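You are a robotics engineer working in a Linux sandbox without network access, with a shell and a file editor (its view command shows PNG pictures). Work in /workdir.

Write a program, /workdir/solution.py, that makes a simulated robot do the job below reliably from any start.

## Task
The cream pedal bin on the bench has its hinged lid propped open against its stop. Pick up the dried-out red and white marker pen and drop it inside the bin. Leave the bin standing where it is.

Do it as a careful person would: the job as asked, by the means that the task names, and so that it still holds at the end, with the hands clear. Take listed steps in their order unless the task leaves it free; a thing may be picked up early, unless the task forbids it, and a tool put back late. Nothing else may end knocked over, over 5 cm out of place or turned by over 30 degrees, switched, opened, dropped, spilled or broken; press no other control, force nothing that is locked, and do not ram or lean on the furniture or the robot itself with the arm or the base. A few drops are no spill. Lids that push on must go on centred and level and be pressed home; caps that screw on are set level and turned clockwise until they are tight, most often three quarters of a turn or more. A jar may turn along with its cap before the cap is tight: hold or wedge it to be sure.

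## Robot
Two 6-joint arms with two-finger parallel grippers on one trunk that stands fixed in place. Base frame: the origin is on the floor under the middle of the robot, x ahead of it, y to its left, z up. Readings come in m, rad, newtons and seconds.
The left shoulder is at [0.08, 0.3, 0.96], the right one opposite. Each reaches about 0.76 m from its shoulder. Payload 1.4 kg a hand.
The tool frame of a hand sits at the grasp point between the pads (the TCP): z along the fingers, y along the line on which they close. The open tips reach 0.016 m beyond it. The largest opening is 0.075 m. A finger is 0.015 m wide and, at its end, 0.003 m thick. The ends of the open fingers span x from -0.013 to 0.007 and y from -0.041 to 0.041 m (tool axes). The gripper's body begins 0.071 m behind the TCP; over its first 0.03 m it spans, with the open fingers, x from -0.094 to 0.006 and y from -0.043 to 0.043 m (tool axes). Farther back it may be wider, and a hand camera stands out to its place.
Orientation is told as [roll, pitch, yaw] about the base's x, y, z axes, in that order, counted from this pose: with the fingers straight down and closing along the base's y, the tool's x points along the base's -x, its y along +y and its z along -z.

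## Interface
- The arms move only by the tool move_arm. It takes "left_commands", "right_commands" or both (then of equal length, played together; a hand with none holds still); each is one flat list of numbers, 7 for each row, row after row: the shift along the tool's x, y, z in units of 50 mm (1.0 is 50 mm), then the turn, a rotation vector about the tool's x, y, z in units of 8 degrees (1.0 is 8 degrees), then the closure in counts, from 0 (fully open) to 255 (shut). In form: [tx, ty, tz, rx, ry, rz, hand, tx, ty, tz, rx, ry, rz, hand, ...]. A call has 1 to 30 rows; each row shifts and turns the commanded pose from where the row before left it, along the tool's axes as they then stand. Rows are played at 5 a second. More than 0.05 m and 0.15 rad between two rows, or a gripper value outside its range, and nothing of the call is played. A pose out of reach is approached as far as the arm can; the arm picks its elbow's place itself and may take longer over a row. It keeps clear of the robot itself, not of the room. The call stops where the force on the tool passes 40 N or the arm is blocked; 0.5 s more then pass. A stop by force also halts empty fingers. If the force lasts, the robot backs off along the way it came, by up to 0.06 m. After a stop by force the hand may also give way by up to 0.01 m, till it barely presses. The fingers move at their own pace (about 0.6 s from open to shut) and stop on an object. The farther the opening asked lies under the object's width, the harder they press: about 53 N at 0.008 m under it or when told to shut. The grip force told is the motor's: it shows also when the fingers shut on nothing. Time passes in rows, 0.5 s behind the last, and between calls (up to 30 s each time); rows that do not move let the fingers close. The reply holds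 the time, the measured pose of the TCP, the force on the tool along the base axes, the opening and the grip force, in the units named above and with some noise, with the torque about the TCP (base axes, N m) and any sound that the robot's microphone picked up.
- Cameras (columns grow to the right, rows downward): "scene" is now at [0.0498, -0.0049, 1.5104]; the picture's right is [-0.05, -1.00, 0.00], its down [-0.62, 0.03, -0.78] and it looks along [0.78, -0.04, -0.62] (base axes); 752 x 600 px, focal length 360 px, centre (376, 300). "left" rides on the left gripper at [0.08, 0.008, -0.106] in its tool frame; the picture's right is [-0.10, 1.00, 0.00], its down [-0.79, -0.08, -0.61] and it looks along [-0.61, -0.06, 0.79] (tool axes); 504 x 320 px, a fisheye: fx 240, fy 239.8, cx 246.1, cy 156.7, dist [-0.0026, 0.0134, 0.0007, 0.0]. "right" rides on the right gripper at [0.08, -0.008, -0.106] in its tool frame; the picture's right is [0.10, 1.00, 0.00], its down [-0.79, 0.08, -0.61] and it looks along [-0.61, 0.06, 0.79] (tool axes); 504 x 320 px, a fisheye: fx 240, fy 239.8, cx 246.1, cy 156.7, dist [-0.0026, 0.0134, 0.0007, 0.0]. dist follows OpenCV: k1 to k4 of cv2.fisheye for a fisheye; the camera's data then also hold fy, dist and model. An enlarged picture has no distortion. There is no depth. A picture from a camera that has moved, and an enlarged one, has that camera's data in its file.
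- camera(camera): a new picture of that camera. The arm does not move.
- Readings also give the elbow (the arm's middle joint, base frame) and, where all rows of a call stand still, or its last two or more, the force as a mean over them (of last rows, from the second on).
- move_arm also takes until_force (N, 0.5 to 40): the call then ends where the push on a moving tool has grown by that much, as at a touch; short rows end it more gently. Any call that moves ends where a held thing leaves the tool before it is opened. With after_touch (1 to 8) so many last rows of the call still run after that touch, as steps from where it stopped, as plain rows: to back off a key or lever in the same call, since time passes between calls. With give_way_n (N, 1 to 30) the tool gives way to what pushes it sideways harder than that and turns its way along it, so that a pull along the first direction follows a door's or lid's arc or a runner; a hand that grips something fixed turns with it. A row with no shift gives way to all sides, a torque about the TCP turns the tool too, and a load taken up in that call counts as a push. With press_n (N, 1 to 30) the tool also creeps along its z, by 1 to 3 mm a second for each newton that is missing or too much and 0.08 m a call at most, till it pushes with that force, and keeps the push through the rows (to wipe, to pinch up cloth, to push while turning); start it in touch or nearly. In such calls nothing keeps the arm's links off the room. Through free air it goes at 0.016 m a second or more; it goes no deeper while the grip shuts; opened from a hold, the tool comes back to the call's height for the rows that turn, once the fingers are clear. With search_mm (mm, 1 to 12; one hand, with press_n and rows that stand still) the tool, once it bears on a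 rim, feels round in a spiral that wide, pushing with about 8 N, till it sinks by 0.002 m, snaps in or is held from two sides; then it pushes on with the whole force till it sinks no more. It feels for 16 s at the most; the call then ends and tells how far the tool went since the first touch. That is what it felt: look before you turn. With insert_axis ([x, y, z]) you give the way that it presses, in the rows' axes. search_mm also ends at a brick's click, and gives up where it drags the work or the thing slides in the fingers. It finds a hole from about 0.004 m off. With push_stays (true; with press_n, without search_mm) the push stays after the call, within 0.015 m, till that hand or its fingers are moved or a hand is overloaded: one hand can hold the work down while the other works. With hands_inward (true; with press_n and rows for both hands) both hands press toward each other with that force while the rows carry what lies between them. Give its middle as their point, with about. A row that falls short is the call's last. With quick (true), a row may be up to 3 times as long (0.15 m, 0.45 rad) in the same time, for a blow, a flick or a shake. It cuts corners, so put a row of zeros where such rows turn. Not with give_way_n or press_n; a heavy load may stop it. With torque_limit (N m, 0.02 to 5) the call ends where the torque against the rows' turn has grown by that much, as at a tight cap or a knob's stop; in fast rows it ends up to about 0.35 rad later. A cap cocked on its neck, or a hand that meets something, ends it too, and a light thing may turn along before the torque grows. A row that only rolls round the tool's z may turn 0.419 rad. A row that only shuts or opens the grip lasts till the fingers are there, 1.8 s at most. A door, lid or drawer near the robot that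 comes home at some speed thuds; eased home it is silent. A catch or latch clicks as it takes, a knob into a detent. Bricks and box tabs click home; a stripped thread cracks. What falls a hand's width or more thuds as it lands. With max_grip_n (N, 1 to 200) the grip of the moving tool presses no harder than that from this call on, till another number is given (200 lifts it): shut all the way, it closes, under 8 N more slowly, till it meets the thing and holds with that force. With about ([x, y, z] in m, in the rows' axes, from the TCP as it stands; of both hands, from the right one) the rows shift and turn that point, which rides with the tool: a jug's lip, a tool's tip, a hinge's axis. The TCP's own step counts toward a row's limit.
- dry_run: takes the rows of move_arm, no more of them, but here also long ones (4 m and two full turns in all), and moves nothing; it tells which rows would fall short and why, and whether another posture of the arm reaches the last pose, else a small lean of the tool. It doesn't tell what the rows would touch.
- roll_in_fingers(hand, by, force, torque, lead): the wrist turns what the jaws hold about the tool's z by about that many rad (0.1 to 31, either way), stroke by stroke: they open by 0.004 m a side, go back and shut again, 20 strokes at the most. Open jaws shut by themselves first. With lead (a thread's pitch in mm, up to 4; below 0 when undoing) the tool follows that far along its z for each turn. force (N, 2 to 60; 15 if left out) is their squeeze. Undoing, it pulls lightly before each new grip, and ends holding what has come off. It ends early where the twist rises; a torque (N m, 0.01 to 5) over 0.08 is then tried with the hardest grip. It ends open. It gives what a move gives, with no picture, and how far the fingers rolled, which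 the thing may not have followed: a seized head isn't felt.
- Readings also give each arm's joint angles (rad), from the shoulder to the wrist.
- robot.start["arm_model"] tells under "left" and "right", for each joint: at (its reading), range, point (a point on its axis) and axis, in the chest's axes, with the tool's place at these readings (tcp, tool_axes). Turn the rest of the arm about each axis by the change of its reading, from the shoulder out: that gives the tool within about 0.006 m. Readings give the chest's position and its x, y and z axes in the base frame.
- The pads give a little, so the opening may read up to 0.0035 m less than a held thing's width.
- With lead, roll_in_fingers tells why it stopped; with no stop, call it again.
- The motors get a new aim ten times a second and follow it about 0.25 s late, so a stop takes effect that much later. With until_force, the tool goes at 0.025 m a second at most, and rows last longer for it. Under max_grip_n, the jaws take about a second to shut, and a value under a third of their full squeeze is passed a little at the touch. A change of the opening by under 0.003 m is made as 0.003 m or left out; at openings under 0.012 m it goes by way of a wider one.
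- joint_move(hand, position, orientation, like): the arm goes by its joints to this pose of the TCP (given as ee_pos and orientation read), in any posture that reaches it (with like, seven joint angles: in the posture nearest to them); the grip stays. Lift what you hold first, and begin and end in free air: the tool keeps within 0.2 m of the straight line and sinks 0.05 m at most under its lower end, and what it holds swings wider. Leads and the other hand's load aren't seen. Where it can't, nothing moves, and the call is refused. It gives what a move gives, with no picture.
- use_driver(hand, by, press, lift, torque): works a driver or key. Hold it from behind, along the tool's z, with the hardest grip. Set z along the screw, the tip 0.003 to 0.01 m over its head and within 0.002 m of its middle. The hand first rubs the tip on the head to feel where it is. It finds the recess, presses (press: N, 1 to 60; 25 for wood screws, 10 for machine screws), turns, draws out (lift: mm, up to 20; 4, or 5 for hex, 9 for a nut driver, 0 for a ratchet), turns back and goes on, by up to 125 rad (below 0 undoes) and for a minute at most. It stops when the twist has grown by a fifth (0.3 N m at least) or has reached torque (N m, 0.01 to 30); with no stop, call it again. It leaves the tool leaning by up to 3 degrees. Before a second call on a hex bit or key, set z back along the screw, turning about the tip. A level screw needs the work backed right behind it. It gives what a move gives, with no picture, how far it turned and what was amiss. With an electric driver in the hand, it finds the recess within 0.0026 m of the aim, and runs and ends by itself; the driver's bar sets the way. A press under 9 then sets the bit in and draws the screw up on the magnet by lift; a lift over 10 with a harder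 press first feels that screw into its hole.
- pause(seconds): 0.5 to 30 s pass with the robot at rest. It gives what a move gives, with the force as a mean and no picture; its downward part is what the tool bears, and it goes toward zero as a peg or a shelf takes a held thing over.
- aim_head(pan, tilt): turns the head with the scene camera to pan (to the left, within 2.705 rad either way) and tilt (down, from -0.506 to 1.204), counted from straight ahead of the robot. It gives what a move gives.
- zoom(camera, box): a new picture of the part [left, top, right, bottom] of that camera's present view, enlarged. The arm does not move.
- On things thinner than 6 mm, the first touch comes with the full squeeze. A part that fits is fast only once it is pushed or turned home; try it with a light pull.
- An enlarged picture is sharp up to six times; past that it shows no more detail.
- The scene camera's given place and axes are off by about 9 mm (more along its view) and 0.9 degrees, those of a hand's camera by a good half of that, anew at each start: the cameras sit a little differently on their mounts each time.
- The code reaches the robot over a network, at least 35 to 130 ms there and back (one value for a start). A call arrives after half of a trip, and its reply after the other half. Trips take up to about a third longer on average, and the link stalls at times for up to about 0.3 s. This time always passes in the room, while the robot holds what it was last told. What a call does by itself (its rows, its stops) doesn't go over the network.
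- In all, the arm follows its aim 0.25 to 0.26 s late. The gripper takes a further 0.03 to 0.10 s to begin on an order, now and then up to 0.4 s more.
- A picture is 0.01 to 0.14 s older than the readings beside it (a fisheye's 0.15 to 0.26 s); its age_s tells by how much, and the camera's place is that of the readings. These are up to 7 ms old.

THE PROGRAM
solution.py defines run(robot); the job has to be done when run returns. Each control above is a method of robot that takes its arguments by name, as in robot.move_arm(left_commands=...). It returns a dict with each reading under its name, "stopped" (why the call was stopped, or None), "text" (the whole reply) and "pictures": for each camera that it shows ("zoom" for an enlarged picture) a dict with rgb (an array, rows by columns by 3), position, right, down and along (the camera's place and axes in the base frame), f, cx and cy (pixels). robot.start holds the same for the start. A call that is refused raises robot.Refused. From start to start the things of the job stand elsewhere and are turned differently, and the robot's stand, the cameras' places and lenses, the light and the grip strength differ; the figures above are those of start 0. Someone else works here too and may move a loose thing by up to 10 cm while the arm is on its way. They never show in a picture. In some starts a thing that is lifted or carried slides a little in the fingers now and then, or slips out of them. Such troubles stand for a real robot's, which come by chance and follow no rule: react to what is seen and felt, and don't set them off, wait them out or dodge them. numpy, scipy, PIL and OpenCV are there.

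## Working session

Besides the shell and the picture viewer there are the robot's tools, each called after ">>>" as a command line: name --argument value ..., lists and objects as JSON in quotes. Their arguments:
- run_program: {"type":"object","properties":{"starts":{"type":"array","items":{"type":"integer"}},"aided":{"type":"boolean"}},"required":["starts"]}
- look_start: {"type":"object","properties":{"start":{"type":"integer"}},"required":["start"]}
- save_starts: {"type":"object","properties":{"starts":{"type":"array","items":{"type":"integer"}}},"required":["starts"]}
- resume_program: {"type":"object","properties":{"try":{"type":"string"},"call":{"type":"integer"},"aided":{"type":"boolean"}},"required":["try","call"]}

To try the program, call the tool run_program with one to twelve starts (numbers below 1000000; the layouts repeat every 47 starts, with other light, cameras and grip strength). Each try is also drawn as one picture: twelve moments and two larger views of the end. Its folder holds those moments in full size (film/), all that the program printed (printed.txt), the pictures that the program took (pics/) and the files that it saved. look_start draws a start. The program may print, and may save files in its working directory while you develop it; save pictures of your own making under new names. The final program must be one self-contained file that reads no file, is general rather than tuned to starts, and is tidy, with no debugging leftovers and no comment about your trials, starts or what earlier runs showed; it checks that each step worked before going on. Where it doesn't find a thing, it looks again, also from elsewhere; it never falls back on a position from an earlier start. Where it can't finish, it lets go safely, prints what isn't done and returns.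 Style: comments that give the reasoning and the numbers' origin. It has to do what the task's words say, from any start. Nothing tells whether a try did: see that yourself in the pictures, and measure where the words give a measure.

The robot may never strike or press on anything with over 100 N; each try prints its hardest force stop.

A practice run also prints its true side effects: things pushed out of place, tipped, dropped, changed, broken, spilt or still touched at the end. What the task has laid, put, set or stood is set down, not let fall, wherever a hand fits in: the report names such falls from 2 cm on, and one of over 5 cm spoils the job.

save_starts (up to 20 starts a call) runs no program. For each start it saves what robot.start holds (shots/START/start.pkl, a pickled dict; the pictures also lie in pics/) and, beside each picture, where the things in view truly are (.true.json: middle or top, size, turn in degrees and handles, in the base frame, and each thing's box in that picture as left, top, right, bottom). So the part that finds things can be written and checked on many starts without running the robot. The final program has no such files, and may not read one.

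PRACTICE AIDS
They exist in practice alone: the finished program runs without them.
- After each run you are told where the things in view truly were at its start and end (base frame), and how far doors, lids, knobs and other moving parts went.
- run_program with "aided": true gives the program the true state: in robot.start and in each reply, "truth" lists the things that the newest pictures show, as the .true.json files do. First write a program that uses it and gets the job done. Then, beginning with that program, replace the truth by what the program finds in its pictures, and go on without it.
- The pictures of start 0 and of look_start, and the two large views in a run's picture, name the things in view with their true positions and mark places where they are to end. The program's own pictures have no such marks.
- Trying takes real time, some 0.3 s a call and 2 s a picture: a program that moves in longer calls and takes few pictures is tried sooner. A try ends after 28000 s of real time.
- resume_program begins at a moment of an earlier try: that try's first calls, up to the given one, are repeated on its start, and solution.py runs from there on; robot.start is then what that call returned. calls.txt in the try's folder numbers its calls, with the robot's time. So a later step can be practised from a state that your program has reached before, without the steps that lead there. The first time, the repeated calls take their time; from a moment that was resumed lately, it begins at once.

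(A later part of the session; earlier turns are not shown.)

>>> run_program --starts '[2366,2367,2368,2370,2371,2372,2373,2375,2376,2377,2379,2380]' --aided false

```text
start 2366: the program ran to its end; ended at 58 s after 34 calls; force stops 0; side effects: none; picture: runs/037_start2366/film.png
truly, at the start (base frame, m): marker pen middle [0.53, 0.101, 0.869], turned -40.0 degrees; pedal bin middle [0.621, -0.125, 1.032], turned -90.0 degrees; rubber stamp middle [0.581, 0.295, 0.899], turned -90.0 degrees; pedal middle [0.471, -0.125, 0.899], turned to -0.0 degrees (shut 0.0, open 6.0); cash drawer middle [0.617, 0.12, 0.749], slid to 0.0 (shut 0.0, open 0.27); butter cracker box middle [0.778, 0.357, 0.966], turned 84.0 degrees; chicken cracker box middle [0.774, 0.155, 0.927], turned 95.0 degrees; left bench cupboard door middle [0.499, -0.341, 0.486], turned to 0.0 degrees (shut 0.0, open 108.0); flap middle [0.774, 0.155, 0.994], turned to -0.0 degrees (shut 0.0, open 170.0); flap middle [0.778, 0.357, 1.072], turned to -0.0 degrees (shut 0.0, open 170.0); stock card middle [0.825, -0.36, 0.86], turned -93.0 degrees
truly, at the end (base frame, m): marker pen middle [0.652, -0.155, 0.892], turned -38.0 degrees; pedal bin middle [0.621, -0.125, 1.032], turned -90.0 degrees; pedal middle [0.471, -0.125, 0.899], turned to -0.0 degrees (shut 0.0, open 6.0); rubber stamp middle [0.581, 0.295, 0.899], turned -90.0 degrees; left bench cupboard door middle [0.499, -0.341, 0.486], turned to 0.0 degrees (shut 0.0, open 108.0); stock card middle [0.825, -0.36, 0.86], turned -93.0 degrees
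truly, parts that move: pedal turns from 0 (shut) to 6 (open) degrees: -0 at the start, -0 to -0 on the way, -0 at the end; cash drawer slides from 0 (shut) to 270 (open) mm: 0 at the start, 0 to 0 on the way, 0 at the end; left bench cupboard door turns from 0 (shut) to 108 (open) degrees: 0 at the start, 0 to 0 on the way, 0 at the end; flap turns from 0 (shut) to 170 (open) degrees: -0 at the start, -0 to -0 on the way, -0 at the end; flap turns from 0 (shut) to 170 (open) degrees: -0 at the start, -0 to -0 on the way, -0 at the end; flap turns from 0 (shut) to 170 (open) degrees: -0 at the start, -0 to -0 on the way, -0 at the end; void key slides from 0 (shut) to 3 (open) mm: -0 at the start, -0 to -0 on the way, -0 at the end; no sale key slides from 0 (shut) to 3 (open) mm: -0 at the start, -0 to -0 on the way, -0 at the end
Starting afresh: the pen is no longer where it was seen.
The pen is in the bin.

start 2367: the program ran to its end; ended at 61 s after 34 calls; force stops 0; side effects: none; picture: runs/037_start2367/film.png
truly, at the start (base frame, m): marker pen middle [0.541, 0.198, 0.869], turned -72.0 degrees; pedal bin middle [0.621, -0.025, 1.032], turned -90.0 degrees; rubber stamp middle [0.581, 0.395, 0.899], turned -90.0 degrees; cash drawer middle [0.617, 0.22, 0.749], slid to 0.0 (shut 0.0, open 0.27); pedal middle [0.471, -0.025, 0.899], turned to -0.0 degrees (shut 0.0, open 6.0); chicken cracker box middle [0.774, 0.255, 0.927], turned 95.0 degrees; flap middle [0.774, 0.255, 0.994], turned to -0.0 degrees (shut 0.0, open 170.0); left bench cupboard door middle [0.499, -0.241, 0.486], turned to 0.0 degrees (shut 0.0, open 108.0); butter cracker box middle [0.778, 0.457, 0.966], turned 84.0 degrees; bench scale tare button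 middle [0.764, -0.505, 0.879], slid to -0.0 (shut 0.0, open 0.002); ink pad lid middle [0.783, -0.125, 0.876], turned to -0.0 degrees (shut 0.0, open 180.0); stock card middle [0.825, -0.26, 0.86], turned -93.0 degrees
truly, at the end (base frame, m): marker pen middle [0.66, -0.046, 0.892], turned -29.0 degrees; pedal bin middle [0.621, -0.025, 1.032], turned -90.0 degrees; pedal middle [0.471, -0.025, 0.899], turned to -0.0 degrees (shut 0.0, open 6.0); rubber stamp middle [0.581, 0.395, 0.899], turned -90.0 degrees; left bench cupboard door middle [0.499, -0.241, 0.486], turned to 0.0 degrees (shut 0.0, open 108.0); bench scale tare button middle [0.764, -0.505, 0.879], slid to -0.0 (shut 0.0, open 0.002); ink pad lid middle [0.783, -0.125, 0.876], turned to -0.0 degrees (shut 0.0, open 180.0); stock card middle [0.825, -0.26, 0.86], turned -93.0 degrees
truly, parts that move: cash drawer slides from 0 (shut) to 270 (open) mm: 0 at the start, 0 to 0 on the way, 0 at the end; pedal turns from 0 (shut) to 6 (open) degrees: -0 at the start, -0 to -0 on the way, -0 at the end; flap turns from 0 (shut) to 170 (open) degrees: -0 at the start, -0 to -0 on the way, -0 at the end; left bench cupboard door turns from 0 (shut) to 108 (open) degrees: 0 at the start, 0 to 0 on the way, 0 at the end; bench scale tare button slides from 0 (shut) to 2 (open) mm: -0 at the start, -0 to -0 on the way, -0 at the end; ink pad lid turns from 0 (shut) to 180 (open) degrees: -0 at the start, -0 to -0 on the way, -0 at the end; flap turns from 0 (shut) to 170 (open) degrees: -0 at the start, -0 to -0 on the way, -0 at the end; flap turns from 0 (shut) to 170 (open) degrees: -0 at the start, -0 to -0 on the way, -0 at the end
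Starting afresh: the pen is no longer where it was seen.
The pen is in the bin.

start 2368: the program ran to its end; ended at 50 s after 30 calls; force stops 0; side effects: none; picture: runs/037_start2368/film.png
truly, at the start (base frame, m): marker pen middle [0.575, 0.15, 0.869], turned -176.0 degrees; pedal bin middle [0.671, -0.125, 1.032], turned -90.0 degrees; pedal middle [0.521, -0.125, 0.899], turned to -0.0 degrees (shut 0.0, open 6.0); rubber stamp middle [0.631, 0.295, 0.899], turned -90.0 degrees; cash drawer middle [0.667, 0.12, 0.749], slid to 0.0 (shut 0.0, open 0.27); left bench cupboard door middle [0.549, -0.341, 0.486], turned to 0.0 degrees (shut 0.0, open 108.0); butter cracker box middle [0.828, 0.357, 0.966], turned 84.0 degrees
truly, at the end (base frame, m): marker pen middle [0.683, -0.116, 0.893], turned 159.0 degrees; pedal bin middle [0.671, -0.125, 1.032], turned -90.0 degrees; pedal middle [0.521, -0.125, 0.899], turned to -0.0 degrees (shut 0.0, open 6.0); left bench cupboard door middle [0.549, -0.341, 0.486], turned to 0.0 degrees (shut 0.0, open 108.0); rubber stamp middle [0.631, 0.295, 0.899], turned -90.0 degrees
truly, parts that move: pedal turns from 0 (shut) to 6 (open) degrees: -0 at the start, -0 to -0 on the way, -0 at the end; cash drawer slides from 0 (shut) to 270 (open) mm: 0 at the start, 0 to 0 on the way, 0 at the end; left bench cupboard door turns from 0 (shut) to 108 (open) degrees: 0 at the start, 0 to 0 on the way, 0 at the end; flap turns from 0 (shut) to 170 (open) degrees: -0 at the start, -0 to -0 on the way, -0 at the end; flap turns from 0 (shut) to 170 (open) degrees: -0 at the start, -0 to -0 on the way, -0 at the end; flap turns from 0 (shut) to 170 (open) degrees: -0 at the start, -0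 to -0 on the way, -0 at the end; flap turns from 0 (shut) to 170 (open) degrees: -0 at the start, -0 to -0 on the way, -0 at the end; pedal bin lid turns from 0 (shut) to 94 (open) degrees: 94 at the start, 94 to 94 on the way, 94 at the end
The pen is in the bin.

start 2370: the program ran to its end; ended at 50 s after 29 calls; force stops 0; side effects: none; picture: runs/037_start2370/film.png
truly, at the start (base frame, m): marker pen middle [0.602, 0.182, 0.869], turned 75.0 degrees; pedal bin middle [0.621, -0.125, 1.032], turned -90.0 degrees; rubber stamp middle [0.581, 0.295, 0.899], turned -90.0 degrees; pedal middle [0.471, -0.125, 0.899], turned to -0.0 degrees (shut 0.0, open 6.0); cash drawer middle [0.617, 0.12, 0.749], slid to 0.0 (shut 0.0, open 0.27); butter cracker box middle [0.778, 0.357, 0.966], turned 84.0 degrees; chicken cracker box middle [0.774, 0.155, 0.927], turned 95.0 degrees; left bench cupboard door middle [0.499, -0.341, 0.486], turned to 0.0 degrees (shut 0.0, open 108.0); flap middle [0.774, 0.155, 0.994], turned to -0.0 degrees (shut 0.0, open 170.0); flap middle [0.778, 0.357, 1.072], turned to -0.0 degrees (shut 0.0, open 170.0); stock card middle [0.825, -0.36, 0.86], turned -93.0 degrees
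truly, at the end (base frame, m): marker pen middle [0.583, -0.099, 0.893], turned -11.0 degrees; pedal bin middle [0.621, -0.125, 1.032], turned -90.0 degrees; pedal middle [0.471, -0.125, 0.899], turned to -0.0 degrees (shut 0.0, open 6.0); rubber stamp middle [0.581, 0.295, 0.899], turned -90.0 degrees; left bench cupboard door middle [0.499, -0.341, 0.486], turned to 0.0 degrees (shut 0.0, open 108.0); stock card middle [0.825, -0.36, 0.86], turned -93.0 degrees
truly, parts that move: pedal turns from 0 (shut) to 6 (open) degrees: -0 at the start, -0 to -0 on the way, -0 at the end; cash drawer slides from 0 (shut) to 270 (open) mm: 0 at the start, 0 to 0 on the way, 0 at the end; left bench cupboard door turns from 0 (shut) to 108 (open) degrees: 0 at the start, 0 to 0 on the way, 0 at the end; flap turns from 0 (shut) to 170 (open) degrees: -0 at the start, -0 to -0 on the way, -0 at the end; flap turns from 0 (shut) to 170 (open) degrees: -0 at the start, -0 to -0 on the way, -0 at the end; flap turns from 0 (shut) to 170 (open) degrees: -0 at the start, -0 to -0 on the way, -0 at the end; flap turns from 0 (shut) to 170 (open) degrees: -0 at the start, -0 to -0 on the way, -0 at the end; void key slides from 0 (shut) to 3 (open) mm: -0 at the start, -0 to -0 on the way, -0 at the end
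The pen is in the bin.

start 2371: the program ran to its end; ended at 64 s after 36 calls; force stops 0; side effects: none; picture: runs/037_start2371/film.png
truly, at the start (base frame, m): marker pen middle [0.533, 0.092, 0.869], turned 74.0 degrees; pedal bin middle [0.621, -0.125, 1.032], turned -90.0 degrees; rubber stamp middle [0.581, 0.295, 0.899], turned -90.0 degrees; pedal middle [0.471, -0.125, 0.899], turned to -0.0 degrees (shut 0.0, open 6.0); cash drawer middle [0.617, 0.12, 0.749], slid to 0.0 (shut 0.0, open 0.27); butter cracker box middle [0.778, 0.357, 0.966], turned 84.0 degrees; chicken cracker box middle [0.774, 0.155, 0.927], turned 95.0 degrees; left bench cupboard door middle [0.499, -0.341, 0.486], turned to 0.0 degrees (shut 0.0, open 108.0); flap middle [0.774, 0.155, 0.994], turned to -0.0 degrees (shut 0.0, open 170.0); flap middle [0.778, 0.357, 1.072], turned to -0.0 degrees (shut 0.0, open 170.0); stock card middle [0.825, -0.36, 0.86], turned -93.0 degrees
truly, at the end (base frame, m): marker pen middle [0.581, -0.108, 0.893], turned 4.0 degrees; pedal bin middle [0.621, -0.125, 1.032], turned -90.0 degrees; pedal middle [0.471, -0.125, 0.899], turned to -0.0 degrees (shut 0.0, open 6.0); rubber stamp middle [0.581, 0.295, 0.899], turned -90.0 degrees; left bench cupboard door middle [0.499, -0.341, 0.486], turned to 0.0 degrees (shut 0.0, open 108.0); stock card middle [0.825, -0.36, 0.86], turned -93.0 degrees
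truly, parts that move: pedal turns from 0 (shut) to 6 (open) degrees: -0 at the start, -0 to -0 on the way, -0 at the end; cash drawer slides from 0 (shut) to 270 (open) mm: 0 at the start, 0 to 0 on the way, 0 at the end; left bench cupboard door turns from 0 (shut) to 108 (open) degrees: 0 at the start, 0 to 0 on the way, 0 at the end; flap turns from 0 (shut) to 170 (open) degrees: -0 at the start, -0 to -0 on the way, -0 at the end; flap turns from 0 (shut) to 170 (open) degrees: -0 at the start, -0 to -0 on the way, -0 at the end; void key slides from 0 (shut) to 3 (open) mm: -0 at the start, -0 to -0 on the way, -0 at the end; flap turns from 0 (shut) to 170 (open) degrees: -0 at the start, -0 to -0 on the way, -0 at the end; no sale key slides from 0 (shut) to 3 (open) mm: -0 at the start, -0 to -0 on the way, -0 at the end
Starting afresh: the pen is no longer where it was seen.
The pen is in the bin.

start 2372: the program ran to its end; ended at 62 s after 36 calls; force stops 0; side effects: none; picture: runs/037_start2372/film.png
truly, at the start (base frame, m): marker pen middle [0.54, 0.008, 0.869], turned -25.0 degrees; pedal bin middle [0.621, -0.175, 1.032], turned -90.0 degrees; pedal middle [0.471, -0.175, 0.899], turned to -0.0 degrees (shut 0.0, open 6.0); rubber stamp middle [0.581, 0.245, 0.899], turned -90.0 degrees; cash drawer middle [0.617, 0.07, 0.749], slid to 0.0 (shut 0.0, open 0.27); butter cracker box middle [0.778, 0.307, 0.966], turned 84.0 degrees; left bench cupboard door middle [0.499, -0.391, 0.486], turned to 0.0 degrees (shut 0.0, open 108.0); flap middle [0.778, 0.307, 1.072], turned to -0.0 degrees (shut 0.0, open 170.0); chicken cracker box middle [0.774, 0.105, 0.927], turned 95.0 degrees; flap middle [0.774, 0.105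, 0.994], turned to -0.0 degrees (shut 0.0, open 170.0); stock card middle [0.825, -0.41, 0.86], turned -93.0 degrees; top bench drawer unit drawer middle [0.708, 0.59, 0.736], slid to 0.0 (shut 0.0, open 0.495)
truly, at the end (base frame, m): marker pen middle [0.646, -0.198, 0.893], turned -39.0 degrees; pedal bin middle [0.621, -0.175, 1.032], turned -90.0 degrees; pedal middle [0.471, -0.175, 0.899], turned to -0.0 degrees (shut 0.0, open 6.0); rubber stamp middle [0.581, 0.245, 0.899], turned -90.0 degrees; left bench cupboard door middle [0.499, -0.391, 0.486], turned to 0.0 degrees (shut 0.0, open 108.0); stock card middle [0.825, -0.41, 0.86], turned -93.0 degrees
truly, parts that move: pedal turns from 0 (shut) to 6 (open) degrees: -0 at the start, -0 to -0 on the way, -0 at the end; cash drawer slides from 0 (shut) to 270 (open) mm: 0 at the start, 0 to 0 on the way, 0 at the end; left bench cupboard door turns from 0 (shut) to 108 (open) degrees: 0 at the start, 0 to 0 on the way, 0 at the end; flap turns from 0 (shut) to 170 (open) degrees: -0 at the start, -0 to -0 on the way, -0 at the end; flap turns from 0 (shut) to 170 (open) degrees: -0 at the start, -0 to -0 on the way, -0 at the end; top bench drawer unit drawer slides from 0 (shut) to 495 (open) mm: 0 at the start, 0 to 0 on the way, 0 at the end; flap turns from 0 (shut) to 170 (open) degrees: -0 at the start, -0 to -0 on the way, -0 at the end; void key slides from 0 (shut) to 3 (open) mm: -0 at the start, -0 to -0 on the way, -0 at the end
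Starting afresh: the pen is no longer where it was seen.
The pen is in the bin.

start 2373: the program ran to its end; ended at 48 s after 29 calls; force stops 0; side effects: none; picture: runs/037_start2373/film.png
truly, at the start (base frame, m): marker pen middle [0.541, 0.208, 0.869], turned 137.0 degrees; pedal bin middle [0.59, -0.064, 1.032], turned -94.0 degrees; pedal middle [0.44, -0.052, 0.899], turned to -0.0 degrees (shut 0.0, open 6.0); cash drawer middle [0.617, 0.22, 0.749], slid to 0.0 (shut 0.0, open 0.27); chicken cracker box middle [0.774, 0.255, 0.927], turned 95.0 degrees; flap middle [0.774, 0.255, 0.994], turned to -0.0 degrees (shut 0.0, open 170.0); left bench cupboard door middle [0.499, -0.241, 0.486], turned to 0.0 degrees (shut 0.0, open 108.0); butter cracker box middle [0.778, 0.457, 0.966], turned 84.0 degrees; ink pad lid middle [0.783, -0.125, 0.876], turned to -0.0 degrees (shut 0.0, open 180.0); ink pad middle [0.784, -0.125, 0.865], turned -90.0 degrees; stock card middle [0.825, -0.26, 0.86], turned -93.0 degrees
truly, at the end (base frame, m): marker pen middle [0.607, -0.081, 0.894], turned 144.0 degrees; pedal bin middle [0.59, -0.064, 1.032], turned -94.0 degrees; pedal middle [0.44, -0.052, 0.899], turned to -0.0 degrees (shut 0.0, open 6.0); rubber stamp middle [0.581, 0.395, 0.899], turned -90.0 degrees; left bench cupboard door middle [0.499, -0.241, 0.486], turned to 0.0 degrees (shut 0.0, open 108.0); bench scale tare button middle [0.764, -0.505, 0.879], slid to -0.0 (shut 0.0, open 0.002); stock card middle [0.825, -0.26, 0.86], turned -93.0 degrees
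truly, parts that move: pedal turns from 0 (shut) to 6 (open) degrees: -0 at the start, -0 to -0 on the way, -0 at the end; cash drawer slides from 0 (shut) to 270 (open) mm: 0 at the start, 0 to 0 on the way, 0 at the end; flap turns from 0 (shut) to 170 (open) degrees: -0 at the start, -0 to -0 on the way, -0 at the end; left bench cupboard door turns from 0 (shut) to 108 (open) degrees: 0 at the start, 0 to 0 on the way, 0 at the end; ink pad lid turns from 0 (shut) to 180 (open) degrees: -0 at the start, -0 to -0 on the way, -0 at the end; flap turns from 0 (shut) to 170 (open) degrees: -0 at the start, -0 to -0 on the way, -0 at the end; flap turns from 0 (shut) to 170 (open) degrees: -0 at the start, -0 to -0 on the way, -0 at the end; flap turns from 0 (shut) to 170 (open) degrees: -0 at the start, -0 to -0 on the way, -0 at the end
The pen is in the bin.

start 2375: the program ran to its end; ended at 54 s after 32 calls; force stops 0; side effects: none; picture: runs/037_start2375/film.png
truly, at the start (base frame, m): marker pen middle [0.591, 0.235, 0.869], turned 117.0 degrees; pedal bin middle [0.64, -0.012, 1.032], turned -89.0 degrees; rubber stamp middle [0.631, 0.345, 0.899], turned -90.0 degrees; pedal middle [0.49, -0.015, 0.899], turned to -0.0 degrees (shut 0.0, open 6.0); cash drawer middle [0.667, 0.17, 0.749], slid to 0.0 (shut 0.0, open 0.27); left bench cupboard door middle [0.549, -0.291, 0.486], turned to 0.0 degrees (shut 0.0, open 108.0); chicken cracker box middle [0.824, 0.205, 0.927], turned 95.0 degrees
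truly, at the end (base frame, m): marker pen middle [0.669, -0.031, 0.893], turned 154.0 degrees; pedal bin middle [0.64, -0.012, 1.032], turned -89.0 degrees; pedal middle [0.49, -0.015, 0.899], turned to -0.0 degrees (shut 0.0, open 6.0); rubber stamp middle [0.631, 0.345, 0.899], turned -90.0 degrees; left bench cupboard door middle [0.549, -0.291, 0.486], turned to 0.0 degrees (shut 0.0, open 108.0)
truly, parts that move: pedal turns from 0 (shut) to 6 (open) degrees: -0 at the start, -0 to -0 on the way, -0 at the end; cash drawer slides from 0 (shut) to 270 (open) mm: 0 at the start, 0 to 0 on the way, 0 at the end; left bench cupboard door turns from 0 (shut) to 108 (open) degrees: 0 at the start, 0 to 0 on the way, 0 at the end; flap turns from 0 (shut) to 170 (open) degrees: -0 at the start, -0 to -0 on the way, -0 at the end; flap turns from 0 (shut) to 170 (open) degrees: -0 at the start, -0 to -0 on the way, -0 at the end; flap turns from 0 (shut) to 170 (open) degrees: -0 at the start, -0 to -0 on the way, -0 at the end; flap turns from 0 (shut) to 170 (open) degrees: -0 at the start, -0 to -0 on the way, -0 at the end; pedal bin lid turns from 0 (shut) to 94 (open) degrees: 94 at the start, 94 to 94 on the way, 94 at the end
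The pen is in the bin.

start 2376: the program ran to its end; ended at 65 s after 38 calls; force stops 0; side effects: none; picture: runs/037_start2376/film.png
truly, at the start (base frame, m): marker pen middle [0.565, 0.1, 0.869], turned 142.0 degrees; pedal bin middle [0.623, -0.13, 1.032], turned -89.0 degrees; pedal middle [0.473, -0.132, 0.899], turned to -0.0 degrees (shut 0.0, open 6.0); rubber stamp middle [0.631, 0.295, 0.899], turned -90.0 degrees; cash drawer middle [0.667, 0.12, 0.749], slid to 0.0 (shut 0.0, open 0.27); left bench cupboard door middle [0.549, -0.341, 0.486], turned to 0.0 degrees (shut 0.0, open 108.0); butter cracker box middle [0.828, 0.357, 0.966], turned 84.0 degrees; ink pad lid middle [0.833, -0.225, 0.876], turned to -0.0 degrees (shut 0.0, open 180.0); ink pad middle [0.834, -0.225, 0.865], turned -90.0 degrees
truly, at the end (base frame, m): marker pen middle [0.634, -0.151, 0.894], turned 139.0 degrees; pedal bin middle [0.623, -0.13, 1.032], turned -89.0 degrees; pedal middle [0.473, -0.132, 0.899], turned to -0.0 degrees (shut 0.0, open 6.0); left bench cupboard door middle [0.549, -0.341, 0.486], turned to 0.0 degrees (shut 0.0, open 108.0); rubber stamp middle [0.631, 0.295, 0.899], turned -90.0 degrees
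truly, parts that move: pedal turns from 0 (shut) to 6 (open) degrees: -0 at the start, -0 to -0 on the way, -0 at the end; cash drawer slides from 0 (shut) to 270 (open) mm: 0 at the start, 0 to 0 on the way, 0 at the end; left bench cupboard door turns from 0 (shut) to 108 (open) degrees: 0 at the start, 0 to 0 on the way, 0 at the end; ink pad lid turns from 0 (shut) to 180 (open) degrees: -0 at the start, -0 to -0 on the way, -0 at the end; flap turns from 0 (shut) to 170 (open) degrees: -0 at the start, -0 to -0 on the way, -0 at the end; flap turns from 0 (shut) to 170 (open) degrees: -0 at the start, -0 to -0 on the way, -0 at the end; flap turns from 0 (shut) to 170 (open) degrees: -0 at the start, -0 to -0 on the way, -0 at the end; flap turns from 0 (shut) to 170 (open) degrees: -0 at the start, -0 to -0 on the way, -0 at the end
Starting afresh: the pen is no longer where it was seen.
The pen is in the bin.

start 2377: the program ran to its end; ended at 66 s after 39 calls; force stops 0; side effects: none; picture: runs/037_start2377/film.png
truly, at the start (base frame, m): marker pen middle [0.512, 0.01, 0.869], turned -2.0 degrees; pedal bin middle [0.543, -0.166, 1.032], turned -98.0 degrees; rubber stamp middle [0.531, 0.245, 0.899], turned -90.0 degrees; pedal middle [0.394, -0.145, 0.899], turned to -0.0 degrees (shut 0.0, open 6.0); cash drawer middle [0.567, 0.07, 0.749], slid to 0.0 (shut 0.0, open 0.27); butter cracker box middle [0.728, 0.307, 0.966], turned 84.0 degrees; flap middle [0.728, 0.307, 1.072], turned to -0.0 degrees (shut 0.0, open 170.0); chicken cracker box middle [0.724, 0.105, 0.927], turned 95.0 degrees; flap middle [0.724, 0.105, 0.994], turned to -0.0 degrees (shut 0.0, open 170.0); saltine cracker box middle [0.766, 0.459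, 0.983], turned -89.0 degrees; top bench drawer unit drawer middle [0.658, 0.59, 0.736], slid to 0.0 (shut 0.0, open 0.495); graham cracker box middle [0.818, 0.277, 0.955], turned 94.0 degrees; ink pad lid middle [0.733, -0.275, 0.876], turned to -0.0 degrees (shut 0.0, open 180.0); ink pad middle [0.734, -0.275, 0.865], turned -90.0 degrees; left bench cupboard door middle [0.449, -0.391, 0.486], turned to 0.0 degrees (shut 0.0, open 108.0); coin middle [0.72, -0.16, 0.861], turned 60.0 degrees
truly, at the end (base frame, m): marker pen middle [0.571, -0.204, 0.893], turned -44.0 degrees; pedal bin middle [0.543, -0.166, 1.032], turned -98.0 degrees; pedal middle [0.394, -0.145, 0.899], turned to -0.0 degrees (shut 0.0, open 6.0); rubber stamp middle [0.531, 0.245, 0.899], turned -90.0 degrees; left bench cupboard door middle [0.449, -0.391, 0.486], turned to 0.0 degrees (shut 0.0, open 108.0)
truly, parts that move: pedal turns from 0 (shut) to 6 (open) degrees: -0 at the start, -0 to -0 on the way, -0 at the end; cash drawer slides from 0 (shut) to 270 (open) mm: 0 at the start, 0 to 0 on the way, 0 at the end; flap turns from 0 (shut) to 170 (open) degrees: -0 at the start, -0 to -0 on the way, -0 at the end; flap turns from 0 (shut) to 170 (open) degrees: -0 at the start, -0 to -0 on the way, -0 at the end; top bench drawer unit drawer slides from 0 (shut) to 495 (open) mm: 0 at the start, 0 to 0 on the way, 0 at the end; ink pad lid turns from 0 (shut) to 180 (open) degrees: -0 at the start, -0 to -0 on the way, -0 at the end; left bench cupboard door turns from 0 (shut) to 108 (open) degrees: 0 at the start, 0 to 0 on the way, 0 at the end; flap turns from 0 (shut) to 170 (open) degrees: -0 at the start, -0 to -0 on the way, -0 at the end
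Starting afresh: the pen is no longer where it was seen.
The pen is in the bin.

start 2379: the program ran to its end; ended at 49 s after 28 calls; force stops 0; side effects: none; picture: runs/037_start2379/film.png
truly, at the start (base frame, m): marker pen middle [0.591, 0.169, 0.869], turned 22.0 degrees; pedal bin middle [0.671, -0.125, 1.032], turned -90.0 degrees; pedal middle [0.521, -0.125, 0.899], turned to -0.0 degrees (shut 0.0, open 6.0); rubber stamp middle [0.631, 0.295, 0.899], turned -90.0 degrees; cash drawer middle [0.667, 0.12, 0.749], slid to 0.0 (shut 0.0, open 0.27); left bench cupboard door middle [0.549, -0.341, 0.486], turned to 0.0 degrees (shut 0.0, open 108.0); butter cracker box middle [0.828, 0.357, 0.966], turned 84.0 degrees
truly, at the end (base frame, m): marker pen middle [0.703, -0.148, 0.893], turned -37.0 degrees; pedal bin middle [0.671, -0.125, 1.032], turned -90.0 degrees; pedal middle [0.521, -0.125, 0.899], turned to -0.0 degrees (shut 0.0, open 6.0); rubber stamp middle [0.631, 0.295, 0.899], turned -90.0 degrees; left bench cupboard door middle [0.549, -0.341, 0.486], turned to 0.0 degrees (shut 0.0, open 108.0)
truly, parts that move: pedal turns from 0 (shut) to 6 (open) degrees: -0 at the start, -0 to -0 on the way, -0 at the end; cash drawer slides from 0 (shut) to 270 (open) mm: 0 at the start, 0 to 0 on the way, 0 at the end; left bench cupboard door turns from 0 (shut) to 108 (open) degrees: 0 at the start, 0 to 0 on the way, 0 at the end; flap turns from 0 (shut) to 170 (open) degrees: -0 at the start, -0 to -0 on the way, -0 at the end; flap turns from 0 (shut) to 170 (open) degrees: -0 at the start, -0 to -0 on the way, -0 at the end; flap turns from 0 (shut) to 170 (open) degrees: -0 at the start, -0 to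 -0 on the way, -0 at the end; flap turns from 0 (shut) to 170 (open) degrees: -0 at the start, -0 to -0 on the way, -0 at the end; pedal bin lid turns from 0 (shut) to 94 (open) degrees: 94 at the start, 94 to 94 on the way, 94 at the end
The pen is in the bin.

start 2380: the program ran to its end; ended at 44 s after 26 calls; force stops 0; side effects: none; picture: runs/037_start2380/film.png
truly, at the start (base frame, m): marker pen middle [0.498, 0.21, 0.869], turned -48.0 degrees; pedal bin middle [0.621, -0.025, 1.032], turned -90.0 degrees; rubber stamp middle [0.581, 0.395, 0.899], turned -90.0 degrees; cash drawer middle [0.617, 0.22, 0.749], slid to 0.0 (shut 0.0, open 0.27); pedal middle [0.471, -0.025, 0.899], turned to -0.0 degrees (shut 0.0, open 6.0); chicken cracker box middle [0.774, 0.255, 0.927], turned 95.0 degrees; flap middle [0.774, 0.255, 0.994], turned to -0.0 degrees (shut 0.0, open 170.0); left bench cupboard door middle [0.499, -0.241, 0.486], turned to 0.0 degrees (shut 0.0, open 108.0); butter cracker box middle [0.778, 0.457, 0.966], turned 84.0 degrees; stock card middle [0.825, -0.26, 0.86], turned -93.0 degrees
truly, at the end (base frame, m): marker pen middle [0.634, -0.051, 0.893], turned -39.0 degrees; pedal bin middle [0.621, -0.025, 1.032], turned -90.0 degrees; pedal middle [0.471, -0.025, 0.899], turned to -0.0 degrees (shut 0.0, open 6.0); rubber stamp middle [0.581, 0.395, 0.899], turned -90.0 degrees; left bench cupboard door middle [0.499, -0.241, 0.486], turned to 0.0 degrees (shut 0.0, open 108.0); bench scale tare button middle [0.764, -0.505, 0.879], slid to -0.0 (shut 0.0, open 0.002); stock card middle [0.825, -0.26, 0.86], turned -93.0 degrees
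truly, parts that move: cash drawer slides from 0 (shut) to 270 (open) mm: 0 at the start, 0 to 0 on the way, 0 at the end; pedal turns from 0 (shut) to 6 (open) degrees: -0 at the start, -0 to -0 on the way, -0 at the end; flap turns from 0 (shut) to 170 (open) degrees: -0 at the start, -0 to -0 on the way, -0 at the end; left bench cupboard door turns from 0 (shut) to 108 (open) degrees: 0 at the start, 0 to 0 on the way, 0 at the end; flap turns from 0 (shut) to 170 (open) degrees: -0 at the start, -0 to -0 on the way, -0 at the end; flap turns from 0 (shut) to 170 (open) degrees: -0 at the start, -0 to -0 on the way, -0 at the end; flap turns from 0 (shut) to 170 (open) degrees: -0 at the start, -0 to -0 on the way, -0 at the end; pedal bin lid turns from 0 (shut) to 94 (open) degrees: 94 at the start, 94 to 94 on the way, 94 at the end
The pen is in the bin.
```

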